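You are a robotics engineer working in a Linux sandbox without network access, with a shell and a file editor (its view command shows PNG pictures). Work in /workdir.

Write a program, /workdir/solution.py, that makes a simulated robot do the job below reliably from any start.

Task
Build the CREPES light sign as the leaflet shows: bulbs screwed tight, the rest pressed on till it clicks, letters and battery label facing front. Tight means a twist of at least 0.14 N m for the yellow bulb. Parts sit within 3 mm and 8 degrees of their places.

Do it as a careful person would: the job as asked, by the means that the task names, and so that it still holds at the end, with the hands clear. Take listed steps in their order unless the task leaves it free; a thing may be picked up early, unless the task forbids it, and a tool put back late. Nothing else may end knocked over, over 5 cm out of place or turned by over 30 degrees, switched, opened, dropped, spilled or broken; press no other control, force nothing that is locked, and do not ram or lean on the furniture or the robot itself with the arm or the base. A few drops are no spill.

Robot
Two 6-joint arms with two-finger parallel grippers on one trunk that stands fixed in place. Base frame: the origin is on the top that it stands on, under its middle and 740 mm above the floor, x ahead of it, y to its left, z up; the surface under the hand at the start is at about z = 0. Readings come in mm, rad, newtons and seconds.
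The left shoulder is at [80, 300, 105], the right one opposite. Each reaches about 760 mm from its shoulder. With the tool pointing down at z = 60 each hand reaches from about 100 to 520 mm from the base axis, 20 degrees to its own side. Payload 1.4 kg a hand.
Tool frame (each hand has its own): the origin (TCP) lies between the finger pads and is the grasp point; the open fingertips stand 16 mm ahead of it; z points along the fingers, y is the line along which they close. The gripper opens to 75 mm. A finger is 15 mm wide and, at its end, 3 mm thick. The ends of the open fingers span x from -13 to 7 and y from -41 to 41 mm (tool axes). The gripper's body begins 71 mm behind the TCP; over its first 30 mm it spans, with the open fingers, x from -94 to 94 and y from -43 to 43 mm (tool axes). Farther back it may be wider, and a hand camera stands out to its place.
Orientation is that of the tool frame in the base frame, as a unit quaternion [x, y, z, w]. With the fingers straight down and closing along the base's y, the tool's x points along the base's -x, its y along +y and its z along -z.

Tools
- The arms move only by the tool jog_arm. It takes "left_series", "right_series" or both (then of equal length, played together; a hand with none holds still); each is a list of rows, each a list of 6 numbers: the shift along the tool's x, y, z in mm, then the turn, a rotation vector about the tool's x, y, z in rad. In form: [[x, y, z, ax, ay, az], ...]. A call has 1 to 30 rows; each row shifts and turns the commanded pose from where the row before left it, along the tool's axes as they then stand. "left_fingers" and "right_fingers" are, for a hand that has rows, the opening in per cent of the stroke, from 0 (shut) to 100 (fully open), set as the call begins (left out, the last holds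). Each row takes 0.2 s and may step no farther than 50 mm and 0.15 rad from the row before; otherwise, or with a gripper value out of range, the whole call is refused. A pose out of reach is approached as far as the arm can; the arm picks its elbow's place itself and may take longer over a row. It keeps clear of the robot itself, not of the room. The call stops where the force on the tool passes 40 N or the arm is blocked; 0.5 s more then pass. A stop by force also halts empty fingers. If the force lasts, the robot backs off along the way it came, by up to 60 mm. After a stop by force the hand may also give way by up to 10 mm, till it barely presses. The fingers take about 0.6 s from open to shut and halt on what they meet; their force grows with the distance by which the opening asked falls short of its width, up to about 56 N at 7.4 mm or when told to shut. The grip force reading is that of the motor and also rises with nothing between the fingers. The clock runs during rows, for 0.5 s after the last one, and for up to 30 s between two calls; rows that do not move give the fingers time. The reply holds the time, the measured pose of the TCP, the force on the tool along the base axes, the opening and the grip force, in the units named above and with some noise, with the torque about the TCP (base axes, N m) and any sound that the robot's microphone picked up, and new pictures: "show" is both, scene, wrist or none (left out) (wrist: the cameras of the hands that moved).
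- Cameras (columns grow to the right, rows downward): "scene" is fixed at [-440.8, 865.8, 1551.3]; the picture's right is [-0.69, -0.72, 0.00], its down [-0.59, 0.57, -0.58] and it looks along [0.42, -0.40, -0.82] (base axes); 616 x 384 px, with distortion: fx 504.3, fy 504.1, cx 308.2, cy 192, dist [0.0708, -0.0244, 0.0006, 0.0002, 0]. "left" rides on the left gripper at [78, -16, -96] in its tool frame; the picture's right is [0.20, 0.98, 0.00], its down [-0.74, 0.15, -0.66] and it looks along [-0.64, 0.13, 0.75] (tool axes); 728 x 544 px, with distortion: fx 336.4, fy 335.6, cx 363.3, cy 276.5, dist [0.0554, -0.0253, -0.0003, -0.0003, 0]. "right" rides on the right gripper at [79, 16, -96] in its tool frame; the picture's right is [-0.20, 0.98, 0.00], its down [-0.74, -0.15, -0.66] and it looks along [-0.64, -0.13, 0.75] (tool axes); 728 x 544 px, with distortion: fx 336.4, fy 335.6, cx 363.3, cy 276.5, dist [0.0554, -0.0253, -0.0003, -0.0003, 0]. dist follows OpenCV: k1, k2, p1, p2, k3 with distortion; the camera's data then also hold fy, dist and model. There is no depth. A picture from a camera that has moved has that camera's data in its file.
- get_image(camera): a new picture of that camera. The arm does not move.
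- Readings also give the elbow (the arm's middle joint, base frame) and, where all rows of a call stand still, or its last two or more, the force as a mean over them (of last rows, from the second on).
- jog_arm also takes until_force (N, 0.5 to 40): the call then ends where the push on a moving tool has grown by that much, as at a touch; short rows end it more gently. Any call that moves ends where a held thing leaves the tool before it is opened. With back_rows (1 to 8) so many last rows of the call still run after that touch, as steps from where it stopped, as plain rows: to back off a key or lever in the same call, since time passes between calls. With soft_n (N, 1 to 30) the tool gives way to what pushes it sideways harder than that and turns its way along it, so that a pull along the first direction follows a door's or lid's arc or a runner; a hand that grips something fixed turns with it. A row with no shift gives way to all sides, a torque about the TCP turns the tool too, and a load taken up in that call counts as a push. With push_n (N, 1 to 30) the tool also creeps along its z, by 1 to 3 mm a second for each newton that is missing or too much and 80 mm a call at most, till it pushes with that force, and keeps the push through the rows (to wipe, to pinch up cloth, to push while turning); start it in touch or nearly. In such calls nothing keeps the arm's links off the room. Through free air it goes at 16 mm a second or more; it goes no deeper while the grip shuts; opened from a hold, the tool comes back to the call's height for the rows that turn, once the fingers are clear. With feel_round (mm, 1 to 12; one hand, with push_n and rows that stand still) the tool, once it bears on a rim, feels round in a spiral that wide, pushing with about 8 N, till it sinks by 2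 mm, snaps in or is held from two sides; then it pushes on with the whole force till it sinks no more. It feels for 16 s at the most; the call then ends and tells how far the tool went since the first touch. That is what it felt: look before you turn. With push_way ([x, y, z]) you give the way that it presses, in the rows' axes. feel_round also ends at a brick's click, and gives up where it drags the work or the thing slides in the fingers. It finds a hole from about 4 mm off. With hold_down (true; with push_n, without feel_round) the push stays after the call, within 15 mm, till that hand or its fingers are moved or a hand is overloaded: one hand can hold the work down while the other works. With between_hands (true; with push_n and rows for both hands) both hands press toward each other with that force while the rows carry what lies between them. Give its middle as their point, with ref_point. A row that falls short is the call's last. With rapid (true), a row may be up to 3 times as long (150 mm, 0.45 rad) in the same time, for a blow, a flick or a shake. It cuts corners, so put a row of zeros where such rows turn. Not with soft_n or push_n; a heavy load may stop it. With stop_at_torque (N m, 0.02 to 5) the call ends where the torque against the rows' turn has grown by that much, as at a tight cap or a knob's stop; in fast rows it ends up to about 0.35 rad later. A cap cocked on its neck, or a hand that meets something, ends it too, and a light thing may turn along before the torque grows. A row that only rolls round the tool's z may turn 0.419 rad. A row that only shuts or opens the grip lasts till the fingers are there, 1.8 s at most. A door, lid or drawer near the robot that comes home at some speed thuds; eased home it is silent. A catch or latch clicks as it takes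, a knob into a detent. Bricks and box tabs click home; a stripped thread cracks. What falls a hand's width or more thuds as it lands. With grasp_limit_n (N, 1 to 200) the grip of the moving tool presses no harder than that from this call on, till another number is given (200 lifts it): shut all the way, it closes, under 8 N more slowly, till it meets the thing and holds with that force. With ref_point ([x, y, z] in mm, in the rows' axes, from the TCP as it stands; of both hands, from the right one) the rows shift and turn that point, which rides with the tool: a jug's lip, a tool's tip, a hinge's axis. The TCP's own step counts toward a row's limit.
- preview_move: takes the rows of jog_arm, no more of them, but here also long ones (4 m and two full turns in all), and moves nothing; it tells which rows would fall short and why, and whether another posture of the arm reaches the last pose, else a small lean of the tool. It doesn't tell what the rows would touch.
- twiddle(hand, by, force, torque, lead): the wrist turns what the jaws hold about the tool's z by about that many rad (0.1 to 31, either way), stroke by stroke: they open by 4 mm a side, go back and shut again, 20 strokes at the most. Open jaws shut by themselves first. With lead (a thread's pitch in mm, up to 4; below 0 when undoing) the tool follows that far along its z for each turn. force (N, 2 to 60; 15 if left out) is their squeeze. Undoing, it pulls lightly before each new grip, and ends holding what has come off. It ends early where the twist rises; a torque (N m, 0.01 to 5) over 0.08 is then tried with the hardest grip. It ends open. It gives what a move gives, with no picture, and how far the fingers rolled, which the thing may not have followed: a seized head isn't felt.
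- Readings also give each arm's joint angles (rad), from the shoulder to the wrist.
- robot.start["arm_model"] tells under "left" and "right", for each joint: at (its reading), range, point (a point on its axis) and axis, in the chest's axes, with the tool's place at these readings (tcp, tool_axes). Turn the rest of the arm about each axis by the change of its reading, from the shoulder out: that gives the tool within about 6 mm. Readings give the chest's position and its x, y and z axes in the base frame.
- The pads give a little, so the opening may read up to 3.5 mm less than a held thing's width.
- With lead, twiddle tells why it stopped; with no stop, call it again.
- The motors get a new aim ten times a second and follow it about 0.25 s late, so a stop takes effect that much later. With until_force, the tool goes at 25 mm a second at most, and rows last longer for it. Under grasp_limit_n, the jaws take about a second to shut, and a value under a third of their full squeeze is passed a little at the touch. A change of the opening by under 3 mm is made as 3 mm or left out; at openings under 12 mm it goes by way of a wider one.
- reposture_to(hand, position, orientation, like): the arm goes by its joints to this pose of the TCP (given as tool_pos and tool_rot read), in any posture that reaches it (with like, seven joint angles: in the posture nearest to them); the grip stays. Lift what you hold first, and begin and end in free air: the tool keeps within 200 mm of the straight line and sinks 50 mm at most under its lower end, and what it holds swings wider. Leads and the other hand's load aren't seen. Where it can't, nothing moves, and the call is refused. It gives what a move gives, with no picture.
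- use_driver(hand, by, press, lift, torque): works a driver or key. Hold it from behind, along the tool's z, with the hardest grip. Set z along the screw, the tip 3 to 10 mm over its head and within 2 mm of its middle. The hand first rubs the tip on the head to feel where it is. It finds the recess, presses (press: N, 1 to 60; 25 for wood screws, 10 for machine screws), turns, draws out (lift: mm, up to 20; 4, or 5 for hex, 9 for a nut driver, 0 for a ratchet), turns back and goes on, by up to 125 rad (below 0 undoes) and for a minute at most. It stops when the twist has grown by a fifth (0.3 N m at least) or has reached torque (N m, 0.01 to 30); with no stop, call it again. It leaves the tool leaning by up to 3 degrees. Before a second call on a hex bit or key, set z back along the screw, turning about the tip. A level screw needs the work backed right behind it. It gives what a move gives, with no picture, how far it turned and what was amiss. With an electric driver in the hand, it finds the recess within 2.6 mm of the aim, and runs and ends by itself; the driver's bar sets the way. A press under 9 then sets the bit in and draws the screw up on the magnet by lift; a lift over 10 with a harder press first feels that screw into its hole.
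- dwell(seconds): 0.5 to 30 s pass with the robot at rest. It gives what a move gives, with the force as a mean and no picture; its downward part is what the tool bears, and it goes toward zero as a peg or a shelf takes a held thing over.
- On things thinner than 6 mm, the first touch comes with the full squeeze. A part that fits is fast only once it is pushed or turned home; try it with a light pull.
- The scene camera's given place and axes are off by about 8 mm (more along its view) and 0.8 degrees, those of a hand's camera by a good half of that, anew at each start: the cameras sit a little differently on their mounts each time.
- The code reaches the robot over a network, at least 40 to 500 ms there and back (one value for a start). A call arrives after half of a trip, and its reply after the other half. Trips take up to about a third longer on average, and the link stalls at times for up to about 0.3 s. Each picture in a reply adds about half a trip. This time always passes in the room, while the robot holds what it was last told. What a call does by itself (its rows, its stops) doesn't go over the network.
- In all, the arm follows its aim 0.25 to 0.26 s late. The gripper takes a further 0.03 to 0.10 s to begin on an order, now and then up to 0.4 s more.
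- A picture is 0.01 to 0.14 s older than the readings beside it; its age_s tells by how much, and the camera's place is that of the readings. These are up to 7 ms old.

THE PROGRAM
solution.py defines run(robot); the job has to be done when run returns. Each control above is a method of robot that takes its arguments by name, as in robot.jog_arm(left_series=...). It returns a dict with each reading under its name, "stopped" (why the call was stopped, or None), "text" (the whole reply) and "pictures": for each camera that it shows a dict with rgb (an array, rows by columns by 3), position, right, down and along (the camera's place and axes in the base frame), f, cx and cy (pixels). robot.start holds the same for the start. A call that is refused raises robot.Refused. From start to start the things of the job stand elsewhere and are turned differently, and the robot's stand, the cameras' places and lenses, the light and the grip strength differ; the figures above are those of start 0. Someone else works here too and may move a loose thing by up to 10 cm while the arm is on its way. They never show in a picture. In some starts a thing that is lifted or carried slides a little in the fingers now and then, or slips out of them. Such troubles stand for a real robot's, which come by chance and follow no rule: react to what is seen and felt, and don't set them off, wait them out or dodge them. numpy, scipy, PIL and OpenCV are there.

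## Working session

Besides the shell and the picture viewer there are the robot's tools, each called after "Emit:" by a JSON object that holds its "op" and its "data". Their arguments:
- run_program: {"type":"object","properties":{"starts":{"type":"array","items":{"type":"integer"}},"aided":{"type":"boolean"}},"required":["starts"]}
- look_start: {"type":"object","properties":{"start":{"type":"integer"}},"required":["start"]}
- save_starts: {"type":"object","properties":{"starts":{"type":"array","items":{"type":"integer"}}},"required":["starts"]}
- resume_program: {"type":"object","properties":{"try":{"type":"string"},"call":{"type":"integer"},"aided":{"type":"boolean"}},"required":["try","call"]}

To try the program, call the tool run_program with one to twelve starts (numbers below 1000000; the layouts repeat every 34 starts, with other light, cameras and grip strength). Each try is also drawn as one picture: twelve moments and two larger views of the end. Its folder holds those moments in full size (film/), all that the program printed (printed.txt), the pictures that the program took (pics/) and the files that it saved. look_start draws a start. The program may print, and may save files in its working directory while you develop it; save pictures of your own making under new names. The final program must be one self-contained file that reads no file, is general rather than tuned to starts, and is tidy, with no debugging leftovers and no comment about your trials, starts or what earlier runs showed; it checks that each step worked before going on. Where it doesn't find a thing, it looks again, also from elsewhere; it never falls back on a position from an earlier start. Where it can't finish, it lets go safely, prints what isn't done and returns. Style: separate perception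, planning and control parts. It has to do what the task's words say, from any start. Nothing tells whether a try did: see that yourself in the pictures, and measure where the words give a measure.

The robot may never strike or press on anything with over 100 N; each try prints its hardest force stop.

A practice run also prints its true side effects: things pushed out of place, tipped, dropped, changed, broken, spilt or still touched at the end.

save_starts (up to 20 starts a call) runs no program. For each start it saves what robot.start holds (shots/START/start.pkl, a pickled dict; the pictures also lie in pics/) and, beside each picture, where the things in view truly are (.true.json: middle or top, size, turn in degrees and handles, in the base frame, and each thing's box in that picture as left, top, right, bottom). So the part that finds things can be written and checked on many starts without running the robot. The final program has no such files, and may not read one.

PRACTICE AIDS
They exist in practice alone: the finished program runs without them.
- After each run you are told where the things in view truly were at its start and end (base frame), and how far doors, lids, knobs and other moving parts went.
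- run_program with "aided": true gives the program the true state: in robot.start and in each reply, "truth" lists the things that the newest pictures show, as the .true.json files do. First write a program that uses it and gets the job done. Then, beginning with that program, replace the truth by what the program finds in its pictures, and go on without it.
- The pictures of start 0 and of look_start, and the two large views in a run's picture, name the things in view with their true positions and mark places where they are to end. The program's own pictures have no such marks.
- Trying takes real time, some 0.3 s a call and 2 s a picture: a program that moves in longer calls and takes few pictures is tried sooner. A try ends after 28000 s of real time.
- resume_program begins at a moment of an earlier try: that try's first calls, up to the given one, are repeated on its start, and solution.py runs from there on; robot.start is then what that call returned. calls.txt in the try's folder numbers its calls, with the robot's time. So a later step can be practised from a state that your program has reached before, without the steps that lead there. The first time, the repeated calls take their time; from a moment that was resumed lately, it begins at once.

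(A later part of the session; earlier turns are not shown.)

Emit:
{"op": "run_program", "data": {"starts": [170,171,172,173,175,179,183,187,189,190,191,199]}}

```text
start 170: the program ran to its end; ended at 1299 s after 426 calls; force stops 0; side effects: none; picture: runs/020_start170/film.png
truly, at the start (base frame, mm): sign base middle [206.0, 38.0, 37.0], turned -84.0 degrees; yellow bulb middle [428.0, -90.0, 37.0], turned -88.0 degrees; yellow bulb middle [504.0, -87.0, 37.0], turned -88.0 degrees; yellow bulb middle [431.0, -166.0, 37.0], turned -88.0 degrees; yellow bulb middle [507.0, -163.0, 37.0], turned -88.0 degrees; dimmer knob middle [271.0, -280.0, 11.0], turned 136.0 degrees; battery pack middle [304.0, -379.0, 14.0], turned -81.0 degrees; letter c block middle [502.0, 217.0, 13.0], turned -159.0 degrees; letter r block middle [403.0, 273.0, 13.0], turned -168.0 degrees; letter e block middle [172.0, 409.0, 13.0], turned 118.0 degrees; letter p block middle [672.0, 334.0, 13.0], turned -146.0 degrees; letter e block middle [236.0, 532.0, 13.0], turned 40.0 degrees; letter s block middle [427.0, 468.0, 13.0], turned 88.0 degrees; bulb block middle [468.0, -126.0, 11.0], turned -88.0 degrees; sugar box middle [707.0, -420.0, 27.0], turned -95.0 degrees; leaflet middle [672.0, 29.0, 133.0], turned -88.0 degrees
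truly, at the end (base frame, mm): sign base middle [206.0, 38.0, 37.0], turned -84.0 degrees; yellow bulb middle [155.0, 142.0, 63.0], turned 97.0 degrees; yellow bulb middle [163.0, 70.0, 63.0], turned 113.0 degrees; dimmer knob middle [148.0, 208.0, 44.0], turned 30.0 degrees; letter c block middle [235.0, 197.0, 105.0], turned -84.0 degrees; letter r block middle [241.0, 135.0, 106.0], turned -84.0 degrees; letter e block middle [260.0, -50.0, 106.0], turned -84.0 degrees; letter p block middle [254.0, 12.0, 106.0], turned -84.0 degrees; letter e block middle [248.0, 74.0, 106.0], turned -84.0 degrees; letter s block middle [267.0, -111.0, 106.0], turned -84.0 degrees
426 1299s real 2405.01 cpu 211.08 3 prints, last: ['The sign is built.']

start 171: the program ran to its end; ended at 1454 s after 462 calls; force stops 0; side effects: none; picture: runs/020_start171/film.png
truly, at the start (base frame, mm): sign base middle [473.0, -41.0, 37.0], turned -84.0 degrees; yellow bulb middle [463.0, -310.0, 37.0], turned -86.0 degrees; yellow bulb middle [539.0, -304.0, 37.0], turned -86.0 degrees; yellow bulb middle [469.0, -386.0, 37.0], turned -86.0 degrees; yellow bulb middle [545.0, -380.0, 37.0], turned -86.0 degrees; dimmer knob middle [627.0, -308.0, 11.0], turned 133.0 degrees; battery pack middle [312.0, -462.0, 14.0], turned -2.0 degrees; letter c block middle [174.0, 379.0, 13.0], turned 117.0 degrees; letter r block middle [313.0, 222.0, 13.0], turned 44.0 degrees; letter e block middle [443.0, 463.0, 13.0], turned -141.0 degrees; letter p block middle [573.0, 266.0, 13.0], turned -5.0 degrees; letter e block middle [691.0, 345.0, 13.0], turned -27.0 degrees; letter s block middle [260.0, 21.0, 13.0], turned -41.0 degrees; bulb block middle [504.0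, -345.0, 11.0], turned -86.0 degrees; lid middle [757.0, 520.0, 154.0], turned -96.0 degrees; coffee jar middle [757.0, 520.0, 82.0], turned -96.0 degrees
truly, at the end (base frame, mm): sign base middle [473.0, -41.0, 37.0], turned -84.0 degrees; yellow bulb middle [422.0, 63.0, 63.0], turned -48.0 degrees; yellow bulb middle [444.0, -152.0, 63.0], turned -108.0 degrees; yellow bulb middle [429.0, -9.0, 63.0], turned -49.0 degrees; yellow bulb middle [436.0, -81.0, 63.0], turned -125.0 degrees; battery pack middle [452.0, -223.0, 68.0], turned -84.0 degrees; letter c block middle [501.0, 118.0, 105.0], turned -84.0 degrees; letter r block middle [508.0, 57.0, 106.0], turned -84.0 degrees; letter e block middle [527.0, -128.0, 106.0], turned -84.0 degrees; letter p block middle [521.0, -67.0, 106.0], turned -84.0 degrees; letter e block middle [514.0, -5.0, 106.0], turned -84.0 degrees; letter s block middle [533.0, -190.0, 106.0], turned -84.0 degrees; bulb block middle [504.0, -345.0, 11.0], turned -86.0 degrees
462 1454s real 2592.88 cpu 282.65 1 prints, last: ['The sign is built.']

start 172: the program ran to its end; ended at 1549 s after 464 calls; force stops 0; side effects: none; picture: runs/020_start172/film.png
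truly, at the start (base frame, mm): sign base middle [369.0, 277.0, 37.0], turned -37.0 degrees; yellow bulb middle [323.0, -211.0, 37.0], turned -130.0 degrees; yellow bulb middle [382.0, -259.0, 37.0], turned -130.0 degrees; yellow bulb middle [275.0, -269.0, 37.0], turned -130.0 degrees; yellow bulb middle [333.0, -318.0, 37.0], turned -130.0 degrees; dimmer knob middle [88.0, 65.0, 11.0], turned -123.0 degrees; battery pack middle [185.0, -23.0, 14.0], turned -63.0 degrees; letter c block middle [447.0, 444.0, 13.0], turned 102.0 degrees; letter r block middle [618.0, 340.0, 13.0], turned 92.0 degrees; letter e block middle [716.0, 263.0, 13.0], turned 62.0 degrees; letter p block middle [592.0, 102.0, 13.0], turned 120.0 degrees; letter e block middle [803.0, 356.0, 13.0], turned 146.0 degrees; letter s block middle [593.0, 546.0, 13.0], turned 96.0 degrees; bulb block middle [328.0, -264.0, 11.0], turned -130.0 degrees; sugar box middle [274.0, -514.0, 27.0], turned -140.0 degrees; leaflet middle [679.0, -30.0, 133.0], turned -135.0 degrees
truly, at the end (base frame, mm): sign base middle [368.0, 276.0, 37.0], turned -37.0 degrees; yellow bulb middle [258.0, 310.0, 63.0], turned 29.0 degrees; yellow bulb middle [315.0, 266.0, 63.0], turned -3.0 degrees; yellow bulb middle [372.0, 222.0, 63.0], turned 31.0 degrees; yellow bulb middle [429.0, 179.0, 63.0], turned 2.0 degrees; dimmer knob middle [205.0, 351.0, 44.0], turned -69.0 degrees; battery pack middle [486.0, 135.0, 68.0], turned -37.0 degrees; letter c block middle [272.0, 406.0, 105.0], turned -37.0 degrees; letter r block middle [322.0, 368.0, 106.0], turned -37.0 degrees; letter e block middle [469.0, 255.0, 106.0], turned -37.0 degrees; letter p block middle [420.0, 293.0, 106.0], turned -38.0 degrees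; letter e block middle [371.0, 331.0, 106.0], turned -37.0 degrees; letter s block middle [518.0, 218.0, 106.0], turned -38.0 degrees; sugar box middle [274.0, -514.0, 27.0], turned -140.0 degrees; bulb block middle [329.0, -264.0, 11.0], turned -129.0 degrees
464 1549s real 2793.04 cpu 345.80 2 prints, last: ['The sign is built.']

start 173: the program ran to its end; ended at 2042 s after 558 calls; force stops 0; side effects: none; picture: runs/020_start173/film.png
truly, at the start (base frame, mm): sign base middle [370.0, -95.0, 37.0], turned -139.0 degrees; yellow bulb middle [429.0, -340.0, 37.0], turned -89.0 degrees; yellow bulb middle [505.0, -339.0, 37.0], turned -89.0 degrees; yellow bulb middle [430.0, -416.0, 37.0], turned -89.0 degrees; yellow bulb middle [506.0, -415.0, 37.0], turned -89.0 degrees; dimmer knob middle [504.0, -515.0, 11.0], turned -27.0 degrees; battery pack middle [685.0, -337.0, 14.0], turned -11.0 degrees; letter c block middle [590.0, 386.0, 13.0], turned 160.0 degrees; letter r block middle [399.0, 214.0, 13.0], turned 108.0 degrees; letter e block middle [514.0, 216.0, 13.0], turned -18.0 degrees; letter p block middle [587.0, 211.0, 13.0], turned -65.0 degrees; letter e block middle [271.0, 237.0, 13.0], turned -133.0 degrees; letter s block middle [493.0, 363.0, 13.0], turned -12.0 degrees; bulb block middle [468.0, -377.0, 11.0], turned -89.0 degrees; leaflet middle [711.0, -50.0, 133.0], turned -90.0 degrees; lid middle [757.0, 470.0, 154.0], turned -96.0 degrees
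truly, at the end (base frame, mm): sign base middle [370.0, -95.0, 37.0], turned -139.0 degrees; yellow bulb middle [425.0, 7.0, 63.0], turned -2.0 degrees; yellow bulb middle [316.0, -88.0, 63.0], turned -110.0 degrees; yellow bulb middle [370.0, -41.0, 63.0], turned 175.0 degrees; yellow bulb middle [262.0, -136.0, 63.0], turned 100.0 degrees; dimmer knob middle [475.0, 51.0, 44.0], turned 58.0 degrees; battery pack middle [209.0, -183.0, 68.0], turned -139.0 degrees; letter c block middle [516.0, -26.0, 105.0], turned -139.0 degrees; letter r block middle [469.0, -67.0, 106.0], turned -139.0 degrees; letter e block middle [423.0, -108.0, 106.0], turned -139.0 degrees; letter p block middle [376.0, -149.0, 106.0], turned -139.0 degrees; letter e block middle [329.0, -190.0, 106.0], turned -139.0 degrees; letter s block middle [283.0, -230.0, 106.0], turned -139.0 degrees; bulb block middle [468.0, -377.0, 11.0], turned -89.0 degrees
558 2042s real 3310.81 cpu 398.86 14 prints, last: ['The sign is built.']

start 175: the program ran to its end; ended at 1484 s after 482 calls; force stops 0; side effects: none; picture: runs/020_start175/film.png
truly, at the start (base frame, mm): sign base middle [387.0, -21.0, 37.0], turned -88.0 degrees; yellow bulb middle [434.0, -277.0, 37.0], turned -91.0 degrees; yellow bulb middle [510.0, -279.0, 37.0], turned -91.0 degrees; yellow bulb middle [433.0, -353.0, 37.0], turned -91.0 degrees; yellow bulb middle [509.0, -355.0, 37.0], turned -91.0 degrees; dimmer knob middle [264.0, -197.0, 11.0], turned 10.0 degrees; battery pack middle [342.0, -417.0, 14.0], turned -12.0 degrees; letter c block middle [357.0, 432.0, 13.0], turned 77.0 degrees; letter r block middle [456.0, 394.0, 13.0], turned 172.0 degrees; letter e block middle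 [489.0, 272.0, 13.0], turned -174.0 degrees; letter p block middle [670.0, 409.0, 13.0], turned 31.0 degrees; letter e block middle [215.0, 93.0, 13.0], turned -91.0 degrees; letter s block middle [402.0, 268.0, 13.0], turned 40.0 degrees; bulb block middle [471.0, -316.0, 11.0], turned -91.0 degrees; leaflet middle [658.0, -27.0, 133.0], turned -89.0 degrees; lid middle [707.0, 520.0, 154.0], turned -96.0 degrees
truly, at the end (base frame, mm): sign base middle [387.0, -21.0, 37.0], turned -88.0 degrees; yellow bulb middle [345.0, 13.0, 63.0], turned -133.0 degrees; yellow bulb middle [351.0, -131.0, 63.0], turned 48.0 degrees; yellow bulb middle [343.0, 85.0, 63.0], turned -57.0 degrees; yellow bulb middle [348.0, -59.0, 63.0], turned -42.0 degrees; battery pack middle [353.0, -202.0, 68.0], turned -89.0 degrees; letter c block middle [426.0, 135.0, 105.0], turned -88.0 degrees; letter r block middle [428.0, 73.0, 106.0], turned -88.0 degrees; letter e block middle [430.0, 11.0, 106.0], turned -88.0 degrees; letter p block middle [433.0, -51.0, 106.0], turned -88.0 degrees; letter e block middle [435.0, -113.0, 106.0], turned -88.0 degrees; letter s block middle [437.0, -175.0, 106.0], turned -87.0 degrees; bulb block middle [472.0, -316.0, 11.0], turned -91.0 degrees
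482 1484s real 2684.37 cpu 294.19 3 prints, last: ['The sign is built.']

start 179: the program ran to its end; ended at 1188 s after 405 calls; force stops 0; side effects: none; picture: runs/020_start179/film.png
truly, at the start (base frame, mm): sign base middle [305.0, 99.0, 37.0], turned -180.0 degrees; yellow bulb middle [394.0, -227.0, 37.0], turned -67.0 degrees; yellow bulb middle [464.0, -198.0, 37.0], turned -67.0 degrees; yellow bulb middle [423.0, -298.0, 37.0], turned -67.0 degrees; yellow bulb middle [493.0, -268.0, 37.0], turned -67.0 degrees; dimmer knob middle [476.0, -121.0, 11.0], turned -126.0 degrees; battery pack middle [229.0, -104.0, 14.0], turned 63.0 degrees; letter c block middle [211.0, 490.0, 13.0], turned -54.0 degrees; letter r block middle [577.0, 38.0, 13.0], turned -1.0 degrees; letter e block middle [203.0, 360.0, 13.0], turned 56.0 degrees; letter p block middle [495.0, 541.0, 13.0], turned 61.0 degrees; letter e block middle [344.0, 387.0, 13.0], turned 20.0 degrees; letter s block middle [445.0, 321.0, 13.0], turned -162.0 degrees; bulb block middle [443.0, -248.0, 11.0], turned -67.0 degrees; leaflet middle [720.0, 61.0, 133.0], turned -88.0 degrees; sugar box middle [757.0, -470.0, 27.0], turned -95.0 degrees
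truly, at the end (base frame, mm): sign base middle [305.0, 99.0, 37.0], turned -179.0 degrees; yellow bulb middle [413.0, 140.0, 63.0], turned 10.0 degrees; yellow bulb middle [269.0, 139.0, 63.0], turned -6.0 degrees; yellow bulb middle [341.0, 139.0, 63.0], turned 10.0 degrees; yellow bulb middle [197.0, 138.0, 63.0], turned 145.0 degrees; dimmer knob middle [480.0, 141.0, 44.0], turned 26.0 degrees; battery pack middle [126.0, 138.0, 68.0], turned -180.0 degrees; letter c block middle [460.0, 55.0, 105.0], turned -179.0 degrees; letter r block middle [398.0, 55.0, 106.0], turned -180.0 degrees; letter e block middle [212.0, 53.0, 106.0], turned -179.0 degrees; letter p block middle [274.0, 54.0, 106.0], turned -179.0 degrees; letter e block middle [336.0, 54.0, 106.0], turned -179.0 degrees; letter s block middle [150.0, 53.0, 106.0], turned -180.0 degrees; bulb block middle [443.0, -248.0, 11.0], turned -67.0 degrees
405 1188s real 2301.60 cpu 201.13 1 prints, last: ['The sign is built.']

start 183: the program ran to its end; ended at 1952 s after 487 calls; force stops 0; side effects: none; picture: runs/020_start183/film.png
truly, at the start (base frame, mm): sign base middle [412.0, 0.0, 37.0], turned -90.0 degrees; yellow bulb middle [406.0, -286.0, 37.0], turned -103.0 degrees; yellow bulb middle [480.0, -304.0, 37.0], turned -103.0 degrees; yellow bulb middle [389.0, -360.0, 37.0], turned -103.0 degrees; yellow bulb middle [463.0, -378.0, 37.0], turned -103.0 degrees; dimmer knob middle [433.0, -470.0, 11.0], turned -72.0 degrees; battery pack middle [561.0, -120.0, 14.0], turned -5.0 degrees; letter c block middle [548.0, 410.0, 13.0], turned -108.0 degrees; letter r block middle [476.0, 276.0, 13.0], turned -144.0 degrees; letter e block middle [206.0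, 420.0, 13.0], turned -28.0 degrees; letter p block middle [295.0, 247.0, 13.0], turned 167.0 degrees; letter e block middle [258.0, 320.0, 13.0], turned -96.0 degrees; letter s block middle [257.0, 51.0, 13.0], turned -119.0 degrees; bulb block middle [434.0, -332.0, 11.0], turned -103.0 degrees; leaflet middle [717.0, 14.0, 133.0], turned -88.0 degrees; coffee jar middle [757.0, 520.0, 82.0], turned -96.0 degrees
truly, at the end (base frame, mm): sign base middle [412.0, 0.0, 37.0], turned -90.0 degrees; yellow bulb middle [372.0, -108.0, 63.0], turned 107.0 degrees; yellow bulb middle [372.0, 108.0, 63.0], turned 46.0 degrees; dimmer knob middle [372.0, 175.0, 44.0], turned -56.0 degrees; battery pack middle [372.0, -179.0, 68.0], turned -90.0 degrees; letter c block middle [457.0, 155.0, 105.0], turned -90.0 degrees; letter r block middle [457.0, 93.0, 106.0], turned -90.0 degrees; letter e block middle [457.0, 31.0, 106.0], turned -90.0 degrees; letter e block middle [457.0, -93.0, 106.0], turned -90.0 degrees; letter s block middle [457.0, -155.0, 106.0], turned -90.0 degrees; bulb block middle [435.0, -332.0, 11.0], turned -103.0 degrees
487 1952s real 3552.69 cpu 771.40 6 prints, last: ['The sign is built.']

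start 187: the program ran to its end; ended at 1509 s after 449 calls; force stops 0; side effects: none; picture: runs/020_start187/film.png
truly, at the start (base frame, mm): sign base middle [330.0, -149.0, 37.0], turned -173.0 degrees; yellow bulb middle [391.0, -311.0, 37.0], turned -77.0 degrees; yellow bulb middle [465.0, -294.0, 37.0], turned -77.0 degrees; yellow bulb middle [408.0, -386.0, 37.0], turned -77.0 degrees; yellow bulb middle [482.0, -368.0, 37.0], turned -77.0 degrees; dimmer knob middle [601.0, -321.0, 11.0], turned 37.0 degrees; battery pack middle [221.0, -368.0, 14.0], turned -40.0 degrees; letter c block middle [246.0, 305.0, 13.0], turned 130.0 degrees; letter r block middle [493.0, 411.0, 13.0], turned 88.0 degrees; letter e block middle [649.0, 279.0, 13.0], turned -147.0 degrees; letter p block middle [540.0, 215.0, 13.0], turned -85.0 degrees; letter e block middle [491.0, 48.0, 13.0], turned -169.0 degrees; letter s block middle [283.0, 202.0, 13.0], turned 97.0 degrees; bulb block middle [436.0, -340.0, 11.0], turned -77.0 degrees; leaflet middle [711.0, -50.0, 133.0], turned -90.0 degrees; lid middle [757.0, 470.0, 154.0], turned -96.0 degrees
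truly, at the end (base frame, mm): sign base middle [330.0, -149.0, 37.0], turned -173.0 degrees; yellow bulb middle [432.0, -95.0, 63.0], turned 142.0 degrees; yellow bulb middle [289.0, -114.0, 63.0], turned 21.0 degrees; yellow bulb middle [360.0, -104.0, 63.0], turned -142.0 degrees; yellow bulb middle [218.0, -123.0, 63.0], turned -158.0 degrees; dimmer knob middle [498.0, -87.0, 44.0], turned 49.0 degrees; battery pack middle [148.0, -132.0, 68.0], turned -172.0 degrees; letter c block middle [489.0, -173.0, 105.0], turned -173.0 degrees; letter r block middle [428.0, -181.0, 106.0], turned -173.0 degrees; letter e block middle [366.0, -189.0, 106.0], turned -172.0 degrees; letter p block middle [305.0, -197.0, 106.0], turned -173.0 degrees; letter e block middle [243.0, -205.0, 106.0], turned -172.0 degrees; letter s block middle [182.0, -213.0, 106.0], turned -172.0 degrees; bulb block middle [436.0, -340.0, 11.0], turned -77.0 degrees
449 1508s real 2733.59 cpu 298.28 3 prints, last: ['The sign is built.']

start 189: the program ran to its end; ended at 1465 s after 459 calls; force stops 0; side effects: none; picture: runs/020_start189/film.png
truly, at the start (base frame, mm): sign base middle [194.0, 22.0, 37.0], turned -89.0 degrees; yellow bulb middle [381.0, -164.0, 37.0], turned -123.0 degrees; yellow bulb middle [444.0, -206.0, 37.0], turned -123.0 degrees; yellow bulb middle [339.0, -227.0, 37.0], turned -123.0 degrees; yellow bulb middle [402.0, -269.0, 37.0], turned -123.0 degrees; dimmer knob middle [597.0, -128.0, 11.0], turned 149.0 degrees; battery pack middle [439.0, 118.0, 14.0], turned 145.0 degrees; letter c block middle [306.0, 470.0, 13.0], turned -155.0 degrees; letter r block middle [548.0, 252.0, 13.0], turned 129.0 degrees; letter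 e block middle [457.0, 474.0, 13.0], turned -166.0 degrees; letter p block middle [134.0, 483.0, 13.0], turned 133.0 degrees; letter e block middle [496.0, 586.0, 13.0], turned -176.0 degrees; letter s block middle [392.0, 609.0, 13.0], turned -13.0 degrees; bulb block middle [391.0, -217.0, 11.0], turned -123.0 degrees; sugar box middle [757.0, -370.0, 27.0], turned -95.0 degrees
truly, at the end (base frame, mm): sign base middle [194.0, 22.0, 37.0], turned -89.0 degrees; yellow bulb middle [153.0, 130.0, 63.0], turned 105.0 degrees; yellow bulb middle [155.0, -86.0, 63.0], turned 90.0 degrees; yellow bulb middle [154.0, 58.0, 63.0], turned 180.0 degrees; yellow bulb middle [154.0, -14.0, 63.0], turned 164.0 degrees; dimmer knob middle [152.0, 197.0, 44.0], turned 29.0 degrees; battery pack middle [156.0, -157.0, 68.0], turned -89.0 degrees; letter c block middle [237.0, 178.0, 105.0], turned -90.0 degrees; letter r block middle [238.0, 116.0, 106.0], turned -89.0 degrees; letter e block middle [239.0, 54.0, 106.0], turned -89.0 degrees; letter p block middle [239.0, -8.0, 106.0], turned -89.0 degrees; letter e block middle [240.0, -70.0, 106.0], turned -89.0 degrees; letter s block middle [241.0, -132.0, 106.0], turned -89.0 degrees
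459 1465s real 2747.88 cpu 330.78 1 prints, last: ['The sign is built.']

start 190: the program ran to its end; ended at 1270 s after 422 calls; force stops 0; side effects: none; picture: runs/020_start190/film.png
truly, at the start (base frame, mm): sign base middle [339.0, 36.0, 37.0], turned -27.0 degrees; yellow bulb middle [406.0, -240.0, 37.0], turned -58.0 degrees; yellow bulb middle [470.0, -200.0, 37.0], turned -58.0 degrees; yellow bulb middle [446.0, -305.0, 37.0], turned -58.0 degrees; yellow bulb middle [511.0, -265.0, 37.0], turned -58.0 degrees; dimmer knob middle [296.0, -222.0, 11.0], turned -157.0 degrees; battery pack middle [200.0, -194.0, 14.0], turned -79.0 degrees; letter c block middle [337.0, 443.0, 13.0], turned -135.0 degrees; letter r block middle [259.0, 452.0, 13.0], turned 143.0 degrees; letter e block middle [432.0, 312.0, 13.0], turned -94.0 degrees; letter p block middle [530.0, 562.0, 13.0], turned -131.0 degrees; letter e block middle [244.0, 287.0, 13.0], turned 54.0 degrees; letter s block middle [572.0, 414.0, 13.0], turned 49.0 degrees; bulb block middle [458.0, -253.0, 11.0], turned -58.0 degrees; sugar box middle [757.0, -470.0, 27.0], turned -95.0 degrees
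truly, at the end (base frame, mm): sign base middle [339.0, 36.0, 37.0], turned -27.0 degrees; yellow bulb middle [289.0, 16.0, 63.0], turned -158.0 degrees; yellow bulb middle [225.0, 49.0, 63.0], turned 7.0 degrees; dimmer knob middle [165.0, 79.0, 44.0], turned 162.0 degrees; battery pack middle [481.0, -81.0, 68.0], turned -27.0 degrees; letter c block middle [221.0, 146.0, 105.0], turned -27.0 degrees; letter r block middle [277.0, 118.0, 106.0], turned -27.0 degrees; letter e block middle [443.0, 34.0, 106.0], turned -27.0 degrees; letter s block middle [498.0, 6.0, 106.0], turned -27.0 degrees; bulb block middle [458.0, -253.0, 11.0], turned -58.0 degrees
422 1270s real 2425.39 cpu 244.09 1 prints, last: ['The sign is built.']

start 191: the program ran to its end; ended at 1383 s after 429 calls; force stops 0; side effects: none; picture: runs/020_start191/film.png
truly, at the start (base frame, mm): sign base middle [316.0, 57.0, 37.0], turned 165.0 degrees; yellow bulb middle [347.0, -411.0, 37.0], turned -73.0 degrees; yellow bulb middle [420.0, -389.0, 37.0], turned -73.0 degrees; yellow bulb middle [370.0, -484.0, 37.0], turned -73.0 degrees; yellow bulb middle [443.0, -461.0, 37.0], turned -73.0 degrees; dimmer knob middle [387.0, -243.0, 11.0], turned -103.0 degrees; battery pack middle [529.0, -130.0, 14.0], turned -103.0 degrees; letter c block middle [471.0, 273.0, 13.0], turned 1.0 degrees; letter r block middle [350.0, 445.0, 13.0], turned -173.0 degrees; letter e block middle [701.0, 294.0, 13.0], turned 15.0 degrees; letter p block middle [567.0, 426.0, 13.0], turned 45.0 degrees; letter e block middle [332.0, 274.0, 13.0], turned -142.0 degrees; letter s block middle [451.0, 404.0, 13.0], turned 3.0 degrees; bulb block middle [395.0, -436.0, 11.0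], turned -73.0 degrees; leaflet middle [709.0, -115.0, 133.0], turned -93.0 degrees; lid middle [757.0, 470.0, 154.0], turned -96.0 degrees
truly, at the end (base frame, mm): sign base middle [316.0, 57.0, 37.0], turned 165.0 degrees; yellow bulb middle [292.0, 105.0, 63.0], turned 135.0 degrees; yellow bulb middle [361.0, 86.0, 63.0], turned 120.0 degrees; yellow bulb middle [222.0, 124.0, 63.0], turned 105.0 degrees; dimmer knob middle [495.0, 50.0, 44.0], turned 29.0 degrees; battery pack middle [154.0, 143.0, 68.0], turned 165.0 degrees; letter e block middle [214.0, 38.0, 106.0], turned 165.0 degrees; letter p block middle [274.0, 22.0, 106.0], turned 165.0 degrees; letter e block middle [334.0, 5.0, 106.0], turned 165.0 degrees; letter s block middle [155.0, 54.0, 106.0], turned 165.0 degrees; bulb block middle [395.0, -436.0, 11.0], turned -73.0 degrees
429 1383s real 2636.23 cpu 278.09 2 prints, last: ['The sign is built.']

start 199: the program ran to its end; ended at 1466 s after 453 calls; force stops 0; side effects: none; picture: runs/020_start199/film.png
truly, at the start (base frame, mm): sign base middle [362.0, 0.0, 37.0], turned -90.0 degrees; yellow bulb middle [464.0, -285.0, 37.0], turned -90.0 degrees; yellow bulb middle [540.0, -286.0, 37.0], turned -90.0 degrees; yellow bulb middle [464.0, -361.0, 37.0], turned -90.0 degrees; yellow bulb middle [540.0, -362.0, 37.0], turned -90.0 degrees; dimmer knob middle [301.0, -349.0, 11.0], turned -160.0 degrees; battery pack middle [167.0, 15.0, 14.0], turned -28.0 degrees; letter c block middle [507.0, 315.0, 13.0], turned -122.0 degrees; letter r block middle [511.0, 155.0, 13.0], turned 12.0 degrees; letter e block middle [417.0, 494.0, 13.0], turned 130.0 degrees; letter p block middle [169.0,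 137.0, 13.0], turned 61.0 degrees; letter e block middle [354.0, 299.0, 13.0], turned -136.0 degrees; letter s block middle [243.0, 514.0, 13.0], turned 153.0 degrees; bulb block middle [502.0, -323.0, 11.0], turned -90.0 degrees; lid middle [707.0, 520.0, 154.0], turned -96.0 degrees; coffee jar middle [707.0, 520.0, 82.0], turned -96.0 degrees
truly, at the end (base frame, mm): sign base middle [362.0, 0.0, 37.0], turned -90.0 degrees; yellow bulb middle [322.0, 108.0, 63.0], turned -75.0 degrees; yellow bulb middle [322.0, -108.0, 63.0], turned 29.0 degrees; yellow bulb middle [322.0, 36.0, 63.0], turned -30.0 degrees; yellow bulb middle [322.0, -36.0, 63.0], turned 105.0 degrees; dimmer knob middle [321.0, 175.0, 44.0], turned -10.0 degrees; battery pack middle [322.0, -180.0, 68.0], turned -90.0 degrees; letter c block middle [407.0, 155.0, 105.0], turned -90.0 degrees; letter r block middle [407.0, 93.0, 106.0], turned -90.0 degrees; letter e block middle [407.0, -93.0, 106.0], turned -90.0 degrees; letter p block middle [407.0, -31.0, 106.0], turned -90.0 degrees; letter e block middle [407.0, 31.0, 106.0], turned -90.0 degrees; letter s block middle [407.0, -155.0, 106.0], turned -90.0 degrees; bulb block middle [502.0, -323.0, 11.0], turned -90.0 degrees
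453 1466s real 2707.77 cpu 291.46 1 prints, last: ['The sign is built.']
```

```bash
cd /workdir; for s in 170 171 172 173 175 179 183 187 189 190 191 199; do echo "== $s"; grep -E "PRINT|RESCUE|FAILED|FALLEN|FORCE|RELEASED|REPLY" runs/020_start$s/notes.txt | grep -v "is built\|head pan\|heard\|torque against" | cut -c1-170 | sed 's/  */ /g' | head -30; done; ls runs/020_start170 runs/020_start170/film
```

```text
== 170
25 119s PRINT P: the P is not where it was
70 263s REPLY stopped in row 9 (left hand): the torque grew by the amount asked; the commanded pose is now the measured one
74 268s REPLY stopped in row 4 (left hand): the torque grew by the amount asked; the commanded pose is now the measured one
113 389s REPLY stopped in row 10 (left hand): the torque grew by the amount asked; the commanded pose is now the measured one
117 395s REPLY stopped in row 4 (left hand): the torque grew by the amount asked; the commanded pose is now the measured one
159 517s REPLY stopped in row 10 (left hand): the torque grew by the amount asked; the commanded pose is now the measured one
163 522s REPLY stopped in row 3 (left hand): the torque grew by the amount asked; the commanded pose is now the measured one
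204 644s REPLY stopped in row 10 (left hand): the torque grew by the amount asked; the commanded pose is now the measured one
208 651s REPLY stopped in row 4 (left hand): the torque grew by the amount asked; the commanded pose is now the measured one
221 692s PRINT knob: the knob is not where it was
== 171
80 317s REPLY stopped in row 10 (left hand): the torque grew by the amount asked; the commanded pose is now the measured one
84 322s REPLY stopped in row 4 (left hand): the torque grew by the amount asked; the commanded pose is now the measured one
130 447s REPLY stopped in row 15 (left hand): the torque grew by the amount asked; the commanded pose is now the measured one
134 453s REPLY stopped in row 5 (left hand): the torque grew by the amount asked; the commanded pose is now the measured one
179 574s REPLY stopped in row 19 (right hand): the torque grew by the amount asked; the commanded pose is now the measured one
183 580s REPLY stopped in row 4 (right hand): the torque grew by the amount asked; the commanded pose is now the measured one
221 686s REPLY stopped in row 13 (right hand): the torque grew by the amount asked; the commanded pose is now the measured one
225 692s REPLY stopped in row 3 (right hand): the torque grew by the amount asked; the commanded pose is now the measured one
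== 172
74 304s REPLY stopped in row 14 (left hand): the torque grew by the amount asked; the commanded pose is now the measured one
78 310s REPLY stopped in row 4 (left hand): the torque grew by the amount asked; the commanded pose is now the measured one
86 328s PRINT bulb 2: the bulb was not gripped
121 434s REPLY stopped in row 10 (left hand): the torque grew by the amount asked; the commanded pose is now the measured one
125 441s REPLY stopped in row 4 (left hand): the torque grew by the amount asked; the commanded pose is now the measured one
164 555s REPLY stopped in row 10 (left hand): the torque grew by the amount asked; the commanded pose is now the measured one
168 561s REPLY stopped in row 3 (left hand): the torque grew by the amount asked; the commanded pose is now the measured one
208 684s REPLY stopped in row 13 (left hand): the torque grew by the amount asked; the commanded pose is now the measured one
212 690s REPLY stopped in row 4 (left hand): the torque grew by the amount asked; the commanded pose is now the measured one
234 756s FORCE [-6.6, -4.0, 16.6] correct
235 758s FORCE [-5.2, -6.6, 16.0] grip
351 1202s FORCE [1.4, -1.2, 20.3] sink
== 173
71 276s REPLY stopped in row 15 (right hand): the torque grew by the amount asked; the commanded pose is now the measured one
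75 283s REPLY stopped in row 4 (right hand): the torque grew by the amount asked; the commanded pose is now the measured one
115 409s REPLY stopped in row 9 (right hand): the torque grew by the amount asked; the commanded pose is now the measured one
119 415s REPLY stopped in row 4 (right hand): the torque grew by the amount asked; the commanded pose is now the measured one
157 534s REPLY stopped in row 9 (right hand): the torque grew by the amount asked; the commanded pose is now the measured one
161 540s REPLY stopped in row 4 (right hand): the torque grew by the amount asked; the commanded pose is now the measured one
202 666s REPLY stopped in row 12 (right hand): the torque grew by the amount asked; the commanded pose is now the measured one
206 672s REPLY stopped in row 3 (right hand): the torque grew by the amount asked; the commanded pose is now the measured one
228 743s PRINT battery: the battery is not where it was
239 795s PRINT battery: the battery is not where it was
247 835s PRINT battery: the battery is not where it was
260 895s PRINT battery: the battery is not where it was
271 953s PRINT battery: the battery is not where it was
283 1016s PRINT battery: the battery is not where it was
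292 1059s PRINT battery: the battery is not where it was
303 1112s PRINT battery: the battery is not where it was
315 1174s PRINT battery: the battery is not where it was
322 1202s PRINT battery: the battery is not where it was
334 1258s PRINT battery: the battery is not where it was
363 1381s FORCE [7.3, 7.6, 12.5] correct
477 1779s PRINT letter 4 (P): the P does not lie as was thought
536 1976s PRINT letter 6 (S): the S does not lie as was thought
== 175
74 295s REPLY stopped in row 15 (left hand): the torque grew by the amount asked; the commanded pose is now the measured one
78 300s REPLY stopped in row 3 (left hand): the torque grew by the amount asked; the commanded pose is now the measured one
119 414s REPLY stopped in row 11 (left hand): the torque grew by the amount asked; the commanded pose is now the measured one
123 420s REPLY stopped in row 4 (left hand): the torque grew by the amount asked; the commanded pose is now the measured one
162 530s REPLY stopped in row 11 (right hand): the torque grew by the amount asked; the commanded pose is now the measured one
166 535s REPLY stopped in row 3 (right hand): the torque grew by the amount asked; the commanded pose is now the measured one
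206 641s REPLY stopped in row 10 (right hand): the torque grew by the amount asked; the commanded pose is now the measured one
210 647s REPLY stopped in row 4 (right hand): the torque grew by the amount asked; the commanded pose is now the measured one
231 733s PRINT knob: no knob was found
272 896s REPLY stopped in row 6 (right hand): the force on the tool changed by as much as was asked; the commanded pose now lies on the row's line, as far along as the 
274 898s PRINT battery: the battery was not gripped
== 179
64 251s REPLY stopped in row 10 (left hand): the torque grew by the amount asked; the commanded pose is now the measured one
68 256s REPLY stopped in row 4 (left hand): the torque grew by the amount asked; the commanded pose is now the measured one
108 368s REPLY stopped in row 10 (left hand): the torque grew by the amount asked; the commanded pose is now the measured one
112 374s REPLY stopped in row 6 (left hand): the torque grew by the amount asked; the commanded pose is now the measured one
157 499s REPLY stopped in row 12 (left hand): the torque grew by the amount asked; the commanded pose is now the measured one
161 505s REPLY stopped in row 3 (left hand): the torque grew by the amount asked; the commanded pose is now the measured one
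206 626s REPLY stopped in row 10 (left hand): the torque grew by the amount asked; the commanded pose is now the measured one
210 632s REPLY stopped in row 3 (left hand): the torque grew by the amount asked; the commanded pose is now the measured one
== 183
83 348s REPLY stopped in row 10 (left hand): the torque grew by the amount asked; the commanded pose is now the measured one
87 355s REPLY stopped in row 4 (left hand): the torque grew by the amount asked; the commanded pose is now the measured one
127 481s REPLY stopped in row 12 (left hand): the torque grew by the amount asked; the commanded pose is now the measured one
131 488s REPLY stopped in row 3 (left hand): the torque grew by the amount asked; the commanded pose is now the measured one
171 611s REPLY stopped in row 11 (right hand): the torque grew by the amount asked; the commanded pose is now the measured one
175 618s REPLY stopped in row 4 (right hand): the torque grew by the amount asked; the commanded pose is now the measured one
213 735s REPLY stopped in row 10 (right hand): the torque grew by the amount asked; the commanded pose is now the measured one
217 741s REPLY stopped in row 3 (right hand): the torque grew by the amount asked; the commanded pose is now the measured one
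246 849s PRINT battery: the battery slipped out of the fingers
249 859s FALLEN battery [452. 390. 15.] tilt 90 low 1 was battery [450. 387. 15.] tilt 90 low 1 
342 1222s REPLY stopped in row 7 (left hand): the held thing left the tool; the commanded pose is now the measured one
342 1222s PRINT letter 3 (E): the E slipped out of the fingers
345 1253s FALLEN E [408. 379. 13.] tilt 94 low 1 was E [407. 378. 13.] tilt 94 low 1 
358 1331s PRINT letter 3 (E): the E slipped out of the fingers
361 1374s FALLEN False was E [768. 489. 40.] tilt 87 low 12 ASKEW 
364 1443s FALLEN E [366. 214. 34.] tilt 73 low 0 ASKEW was E [366. 214. 34.] tilt 73 low 0 ASKEW 
370 1494s REPLY stopped in row 23 (left hand): the held thing left the tool; the commanded pose is now the measured one
370 1494s PRINT letter 3 (E): the E slipped out of the fingers
374 1527s FALLEN E [426. 363. 13.] tilt 94 low 1 was E [425. 363. 13.] tilt 94 low 1 
417 1684s FALLEN E [345. 236. 25.] tilt 90 low 1 was E [345. 237. 25.] tilt 90 low 1 
431 1749s RESCUE E [345. 236. 25.] top 47 r/41>[ 280. -480. 0.] cpu 6.8
458 1837s REPLY stopped in row 7 (left hand): the held thing left the tool; the commanded pose is now the measured one
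458 1837s PRINT letter 6 (S): the S slipped out of the fingers
462 1852s FALLEN S [240. 31. 13.] tilt 94 low 1 was S [239. 33. 13.] tilt 94 low 1 
== 187
75 300s REPLY stopped in row 14 (right hand): the torque grew by the amount asked; the commanded pose is now the measured one
79 307s REPLY stopped in row 3 (right hand): the torque grew by the amount asked; the commanded pose is now the measured one
118 424s REPLY stopped in row 10 (right hand): the torque grew by the amount asked; the commanded pose is now the measured one
122 431s REPLY stopped in row 4 (right hand): the torque grew by the amount asked; the commanded pose is now the measured one
161 548s REPLY stopped in row 10 (right hand): the torque grew by the amount asked; the commanded pose is now the measured one
165 555s REPLY stopped in row 4 (right hand): the torque grew by the amount asked; the commanded pose is now the measured one
203 673s REPLY stopped in row 12 (right hand): the torque grew by the amount asked; the commanded pose is now the measured one
207 679s REPLY stopped in row 3 (right hand): the torque grew by the amount asked; the commanded pose is now the measured one
226 738s PRINT battery: the battery is not where it was
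243 808s FORCE [9.5, 4.7, 11.4] correct
254 844s REPLY stopped in row 8 (right hand): the held thing left the tool; the commanded pose is now the measured one
254 844s PRINT battery: the battery slipped out of the fingers
258 861s FALLEN battery [276. 133. 21.] tilt 90 low 1 was battery [279. 133. 21.] tilt 90 low 1 
281 993s FORCE [-1.8, -9.7, 10.1] correct
== 189
70 268s REPLY stopped in row 10 (left hand): the torque grew by the amount asked; the commanded pose is now the measured one
74 275s REPLY stopped in row 5 (left hand): the torque grew by the amount asked; the commanded pose is now the measured one
116 393s REPLY stopped in row 6 (left hand): the torque grew by the amount asked; the commanded pose is now the measured one
123 408s REPLY stopped in row 3 (left hand): the torque grew by the amount asked; the commanded pose is now the measured one
130 421s REPLY stopped in row 3 (left hand): the torque grew by the amount asked; the commanded pose is now the measured one
133 426s REPLY stopped in row 7 (left hand): the torque grew by the amount asked; the commanded pose is now the measured one
172 540s REPLY stopped in row 20 (left hand): the torque grew by the amount asked; the commanded pose is now the measured one
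176 546s REPLY stopped in row 4 (left hand): the torque grew by the amount asked; the commanded pose is now the measured one
216 662s REPLY stopped in row 9 (left hand): the torque grew by the amount asked; the commanded pose is now the measured one
220 668s REPLY stopped in row 4 (left hand): the torque grew by the amount asked; the commanded pose is now the measured one
271 842s FORCE [3.9, 9.0, 12.2] correct
== 190
59 235s REPLY stopped in row 3 (right hand): the torque grew by the amount asked; the commanded pose is now the measured one
66 247s REPLY stopped in row 3 (right hand): the torque grew by the amount asked; the commanded pose is now the measured one
69 251s REPLY stopped in row 4 (right hand): the torque grew by the amount asked; the commanded pose is now the measured one
110 365s REPLY stopped in row 10 (left hand): the torque grew by the amount asked; the commanded pose is now the measured one
114 370s REPLY stopped in row 4 (left hand): the torque grew by the amount asked; the commanded pose is now the measured one
153 484s REPLY stopped in row 10 (left hand): the torque grew by the amount asked; the commanded pose is now the measured one
157 490s REPLY stopped in row 4 (left hand): the torque grew by the amount asked; the commanded pose is now the measured one
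199 605s REPLY stopped in row 10 (left hand): the torque grew by the amount asked; the commanded pose is now the measured one
203 611s REPLY stopped in row 4 (left hand): the torque grew by the amount asked; the commanded pose is now the measured one
241 748s REPLY stopped in row 6 (right hand): the force on the tool changed by as much as was asked; the commanded pose now lies on the row's line, as far along as the 
== 191
69 260s REPLY stopped in row 17 (left hand): the torque grew by the amount asked; the commanded pose is now the measured one
73 266s REPLY stopped in row 4 (left hand): the torque grew by the amount asked; the commanded pose is now the measured one
115 390s REPLY stopped in row 11 (left hand): the torque grew by the amount asked; the commanded pose is now the measured one
119 396s REPLY stopped in row 4 (left hand): the torque grew by the amount asked; the commanded pose is now the measured one
162 524s REPLY stopped in row 13 (left hand): the torque grew by the amount asked; the commanded pose is now the measured one
166 531s REPLY stopped in row 3 (left hand): the torque grew by the amount asked; the commanded pose is now the measured one
212 662s REPLY stopped in row 3 (left hand): the torque grew by the amount asked; the commanded pose is now the measured one
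215 666s REPLY stopped in row 3 (left hand): the torque grew by the amount asked; the commanded pose is now the measured one
238 740s PRINT battery: the battery does not lie as was thought
250 802s REPLY stopped in row 6 (right hand): the force on the tool changed by as much as was asked; the commanded pose now lies on the row's line, as far along as the 
== 199
68 269s REPLY stopped in row 13 (left hand): the torque grew by the amount asked; the commanded pose is now the measured one
72 275s REPLY stopped in row 3 (left hand): the torque grew by the amount asked; the commanded pose is now the measured one
112 389s REPLY stopped in row 10 (left hand): the torque grew by the amount asked; the commanded pose is now the measured one
116 394s REPLY stopped in row 3 (left hand): the torque grew by the amount asked; the commanded pose is now the measured one
156 512s REPLY stopped in row 12 (right hand): the torque grew by the amount asked; the commanded pose is now the measured one
160 517s REPLY stopped in row 3 (right hand): the torque grew by the amount asked; the commanded pose is now the measured one
198 624s REPLY stopped in row 12 (right hand): the torque grew by the amount asked; the commanded pose is now the measured one
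202 630s REPLY stopped in row 3 (right hand): the torque grew by the amount asked; the commanded pose is now the measured one
runs/020_start170:
calls.txt
film
film.png
log.pkl
notes.txt
pics
printed.txt
solution.py
states.pkl

runs/020_start170/film:
00_0s.png
01_42s.png
02_99s.png
03_149s.png
04_215s.png
05_314s.png
06_391s.png
07_542s.png
08_750s.png
09_1007s.png
10_1120s.png
11_1299s.png
```

```bash
cd /workdir; cat src/85_screwing.py; grep -h "turn " runs/020_start*/notes.txt | grep -v False | awk '{print $4}' | sort | uniq -c; grep -E "turn |bulb left|DONE bulb" runs/020_start170/notes.txt | cut -c1-140 | head -24
```

```text
# ----------------------------------------------------------------------------------------------
# Control: screwing in a bulb
# ----------------------------------------------------------------------------------------------

STROKE_GAP = 2 * GLOBE_RADIUS + 17.0
# The squeeze (N) and the twist that ends a stroke (N m): for running the bulb down, and for making it tight.
SPINNING, TIGHTENING = (12.0, 0.2), (28.0, 0.33)


class Screwer:
    """Sets a bulb into its socket and turns it tight, stroke by stroke."""

    def __init__(self, fitter):
        self.fitter, self.mover = fitter, fitter.mover
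        self.rig, self.eyes, self.room = fitter.rig, fitter.eyes, fitter.room

    def set_in(self, seat, goal):
        """Stands the held bulb, which hangs over a socket, on its thread and lets go of it."""
        for _, goal in self.fitter.entries(seat, goal, 2.0, 3.5):
            self.mover.let_go(goal, STROKE_GAP, seat)
            return
        raise Setback("the bulb did not go into its socket")

    def inspect(self, arm, thing):
        """Measures a bulb in its socket; returns its pose and how far it has still to sink."""
        picture, socket = self.fitter.locate(self.eyes.picture(arm), thing.seat)
        rise = self.eyes.find_on_seat(picture, thing.kind, thing.seat, socket)
        if rise is None:
            thing.seat, thing.dropped = None, True
            self.room.lose(thing)
            raise Setback("the bulb is not in its socket")
        thing.pose = socket @ shift(0, 0, rise)
        return thing.pose, rise + THREAD_LENGTH

    def screw_tight(self, thing):
        """Turns a bulb that stands in its socket till the twist rises, and checks that it has gone down."""
        reaches, planned = self.mover.reaches(thing), thing.pose
        hand, tools = best_stroke(reaches, planned, STROKE_GAP, [hand for hand, grip in thing.shunned if grip is None])
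        if len(tools) < 6:
            raise NoWay("there is no room to turn the bulb")
        thing.shunned.append((hand, None))
        arm = self.mover.working_arm(hand)
        self.mover.travel(arm, reaches[hand].joints(reaches[hand].eased(tools[0] @ shift(0, 0, -BACK_OFF))), STROKE_GAP)
        found, left = self.inspect(arm, thing)
        tools, sunk = shift(*(found - planned)[:3, 3]) @ tools, 0.0
        self.mover.move(arm, arm.line(arm.tool, tools[0], (12.0, 0.04)))
        tight = False
        while not tight and sunk < left + 6.0:
            turned, twisted = self.turn(arm, sinking(tools, sunk, left), FAST, *SPINNING)
            sunk += turned * THREAD_PITCH / (2 * np.pi)
            if twisted or sunk > left + 1.5:
                turned, tight = self.turn(arm, sinking(tools, sunk, left), STEADY, *TIGHTENING, span=12)
                sunk += 0.2 + turned * THREAD_PITCH / (2 * np.pi)
        if tight and sunk < left - 5.0:
            self.turn(arm, sinking(tools, sunk, left)[::-1], FAST, TIGHTENING[0], 1.0)
        self.mover.back_off(arm, look=True)
        if self.inspect(arm, thing)[1] > 4.0 or not tight:
            raise Setback("the bulb has not turned tight")
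        thing.seated = True

    def turn(self, arm, stroke, pace, squeeze, twist, span=None):
        """Swings the open hand back, grips the globe, turns it and opens; returns the angle and if the twist rose."""
        nearest = np.argmin(norm(to_step(inverse(arm.tool) @ stroke)[:, 3:], axis=1))
        first = max(min(nearest, len(stroke) - span), 0) if span else 0
        if nearest > first:
            self.mover.move(arm, paced(arm.as_read(stroke[first:nearest + 1][::-1]), SWIFT, True), rapid=True)
        arm.grip(0.0, grasp_limit_n=squeeze)
        if abs(arm.gap - 2 * GLOBE_RADIUS + 1.0) > 5.0:
            self.mover.back_off(arm, STROKE_GAP)
            raise Setback("the bulb was not gripped")
        stopped = arm.jog(paced(arm.as_read(stroke[first:][:span]), pace, True), stop_at_torque=twist)
        reached = np.argmin(norm(to_step(inverse(arm.tool) @ stroke)[:, 3:], axis=1))
        arm.grip(STROKE_GAP)
        return (reached - first) * SWEEP_STEP, "torque" in (stopped or "")
     51 12.00
     48 28.00
46 192s   bulb left 11.56 0.97/70 
51 205s   turn 12.00 46 225 deg False tq [0.02, -0.05, -0.01] F [1.6, -0.8, 0.3] gf 11.4
56 220s   turn 12.00 46 225 deg False tq [0.08, 0.0, 0.02] F [0.4, -1.5, 3.2] gf 7.2
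61 235s   turn 12.00 46 225 deg False tq [0.03, -0.02, 0.03] F [0.3, -1.3, 0.4] gf 12.9
66 250s   turn 12.00 46 225 deg False tq [-0.15, -0.07, 0.06] F [-0.4, -0.5, 0.8] gf 7.8
71 264s   turn 12.00 46 180 deg True tq [0.05, 0.07, -0.21] F [0.1, 0.0, -1.2] gf 12.3
75 270s   turn 28.00 46 5 deg True tq [0.05, 0.16, -0.09] F [0.1, 0.9, 0.2] gf 28.0
76 271s   bulb left 0.63 0.90/65 
76 271s DONE bulb 1
89 318s   bulb left 11.47 0.99/71 
94 330s   turn 12.00 46 225 deg False tq [0.3, 0.07, 0.02] F [3.0, -3.9, 0.3] gf 12.4
99 345s   turn 12.00 46 225 deg False tq [-0.11, -0.05, 0.04] F [3.6, -0.1, 0.7] gf 7.6
104 360s   turn 12.00 46 225 deg False tq [-0.23, -0.08, 0.07] F [1.2, 0.4, -0.2] gf 13.2
109 375s   turn 12.00 46 225 deg False tq [0.33, 0.1, 0.0] F [4.7, -2.0, -0.8] gf 16.0
114 390s   turn 12.00 46 180 deg True tq [0.06, 0.09, -0.21] F [0.2, 1.1, -1.1] gf 10.1
118 396s   turn 28.00 46 5 deg True tq [0.15, 0.18, -0.01] F [1.2, 0.1, 0.1] gf 27.1
119 397s   bulb left 0.58 0.86/62 
119 397s DONE bulb 2
135 445s   bulb left 11.67 0.94/68 
140 458s   turn 12.00 46 225 deg False tq [0.24, 0.1, 0.03] F [-0.3, -3.8, 3.6] gf 15.5
145 473s   turn 12.00 46 225 deg False tq [-0.02, 0.01, 0.03] F [-0.4, 1.6, 0.0] gf 11.1
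150 488s   turn 12.00 46 225 deg False tq [-0.01, 0.03, 0.01] F [-0.2, -1.5, 2.4] gf 14.6
155 503s   turn 12.00 46 225 deg False tq [0.06, -0.01, 0.05] F [-0.2, -2.0, 1.6] gf 11.5
160 518s   turn 12.00 46 180 deg True tq [0.01, 0.01, -0.06] F [1.0, 1.7, -0.6] gf 15.8
```

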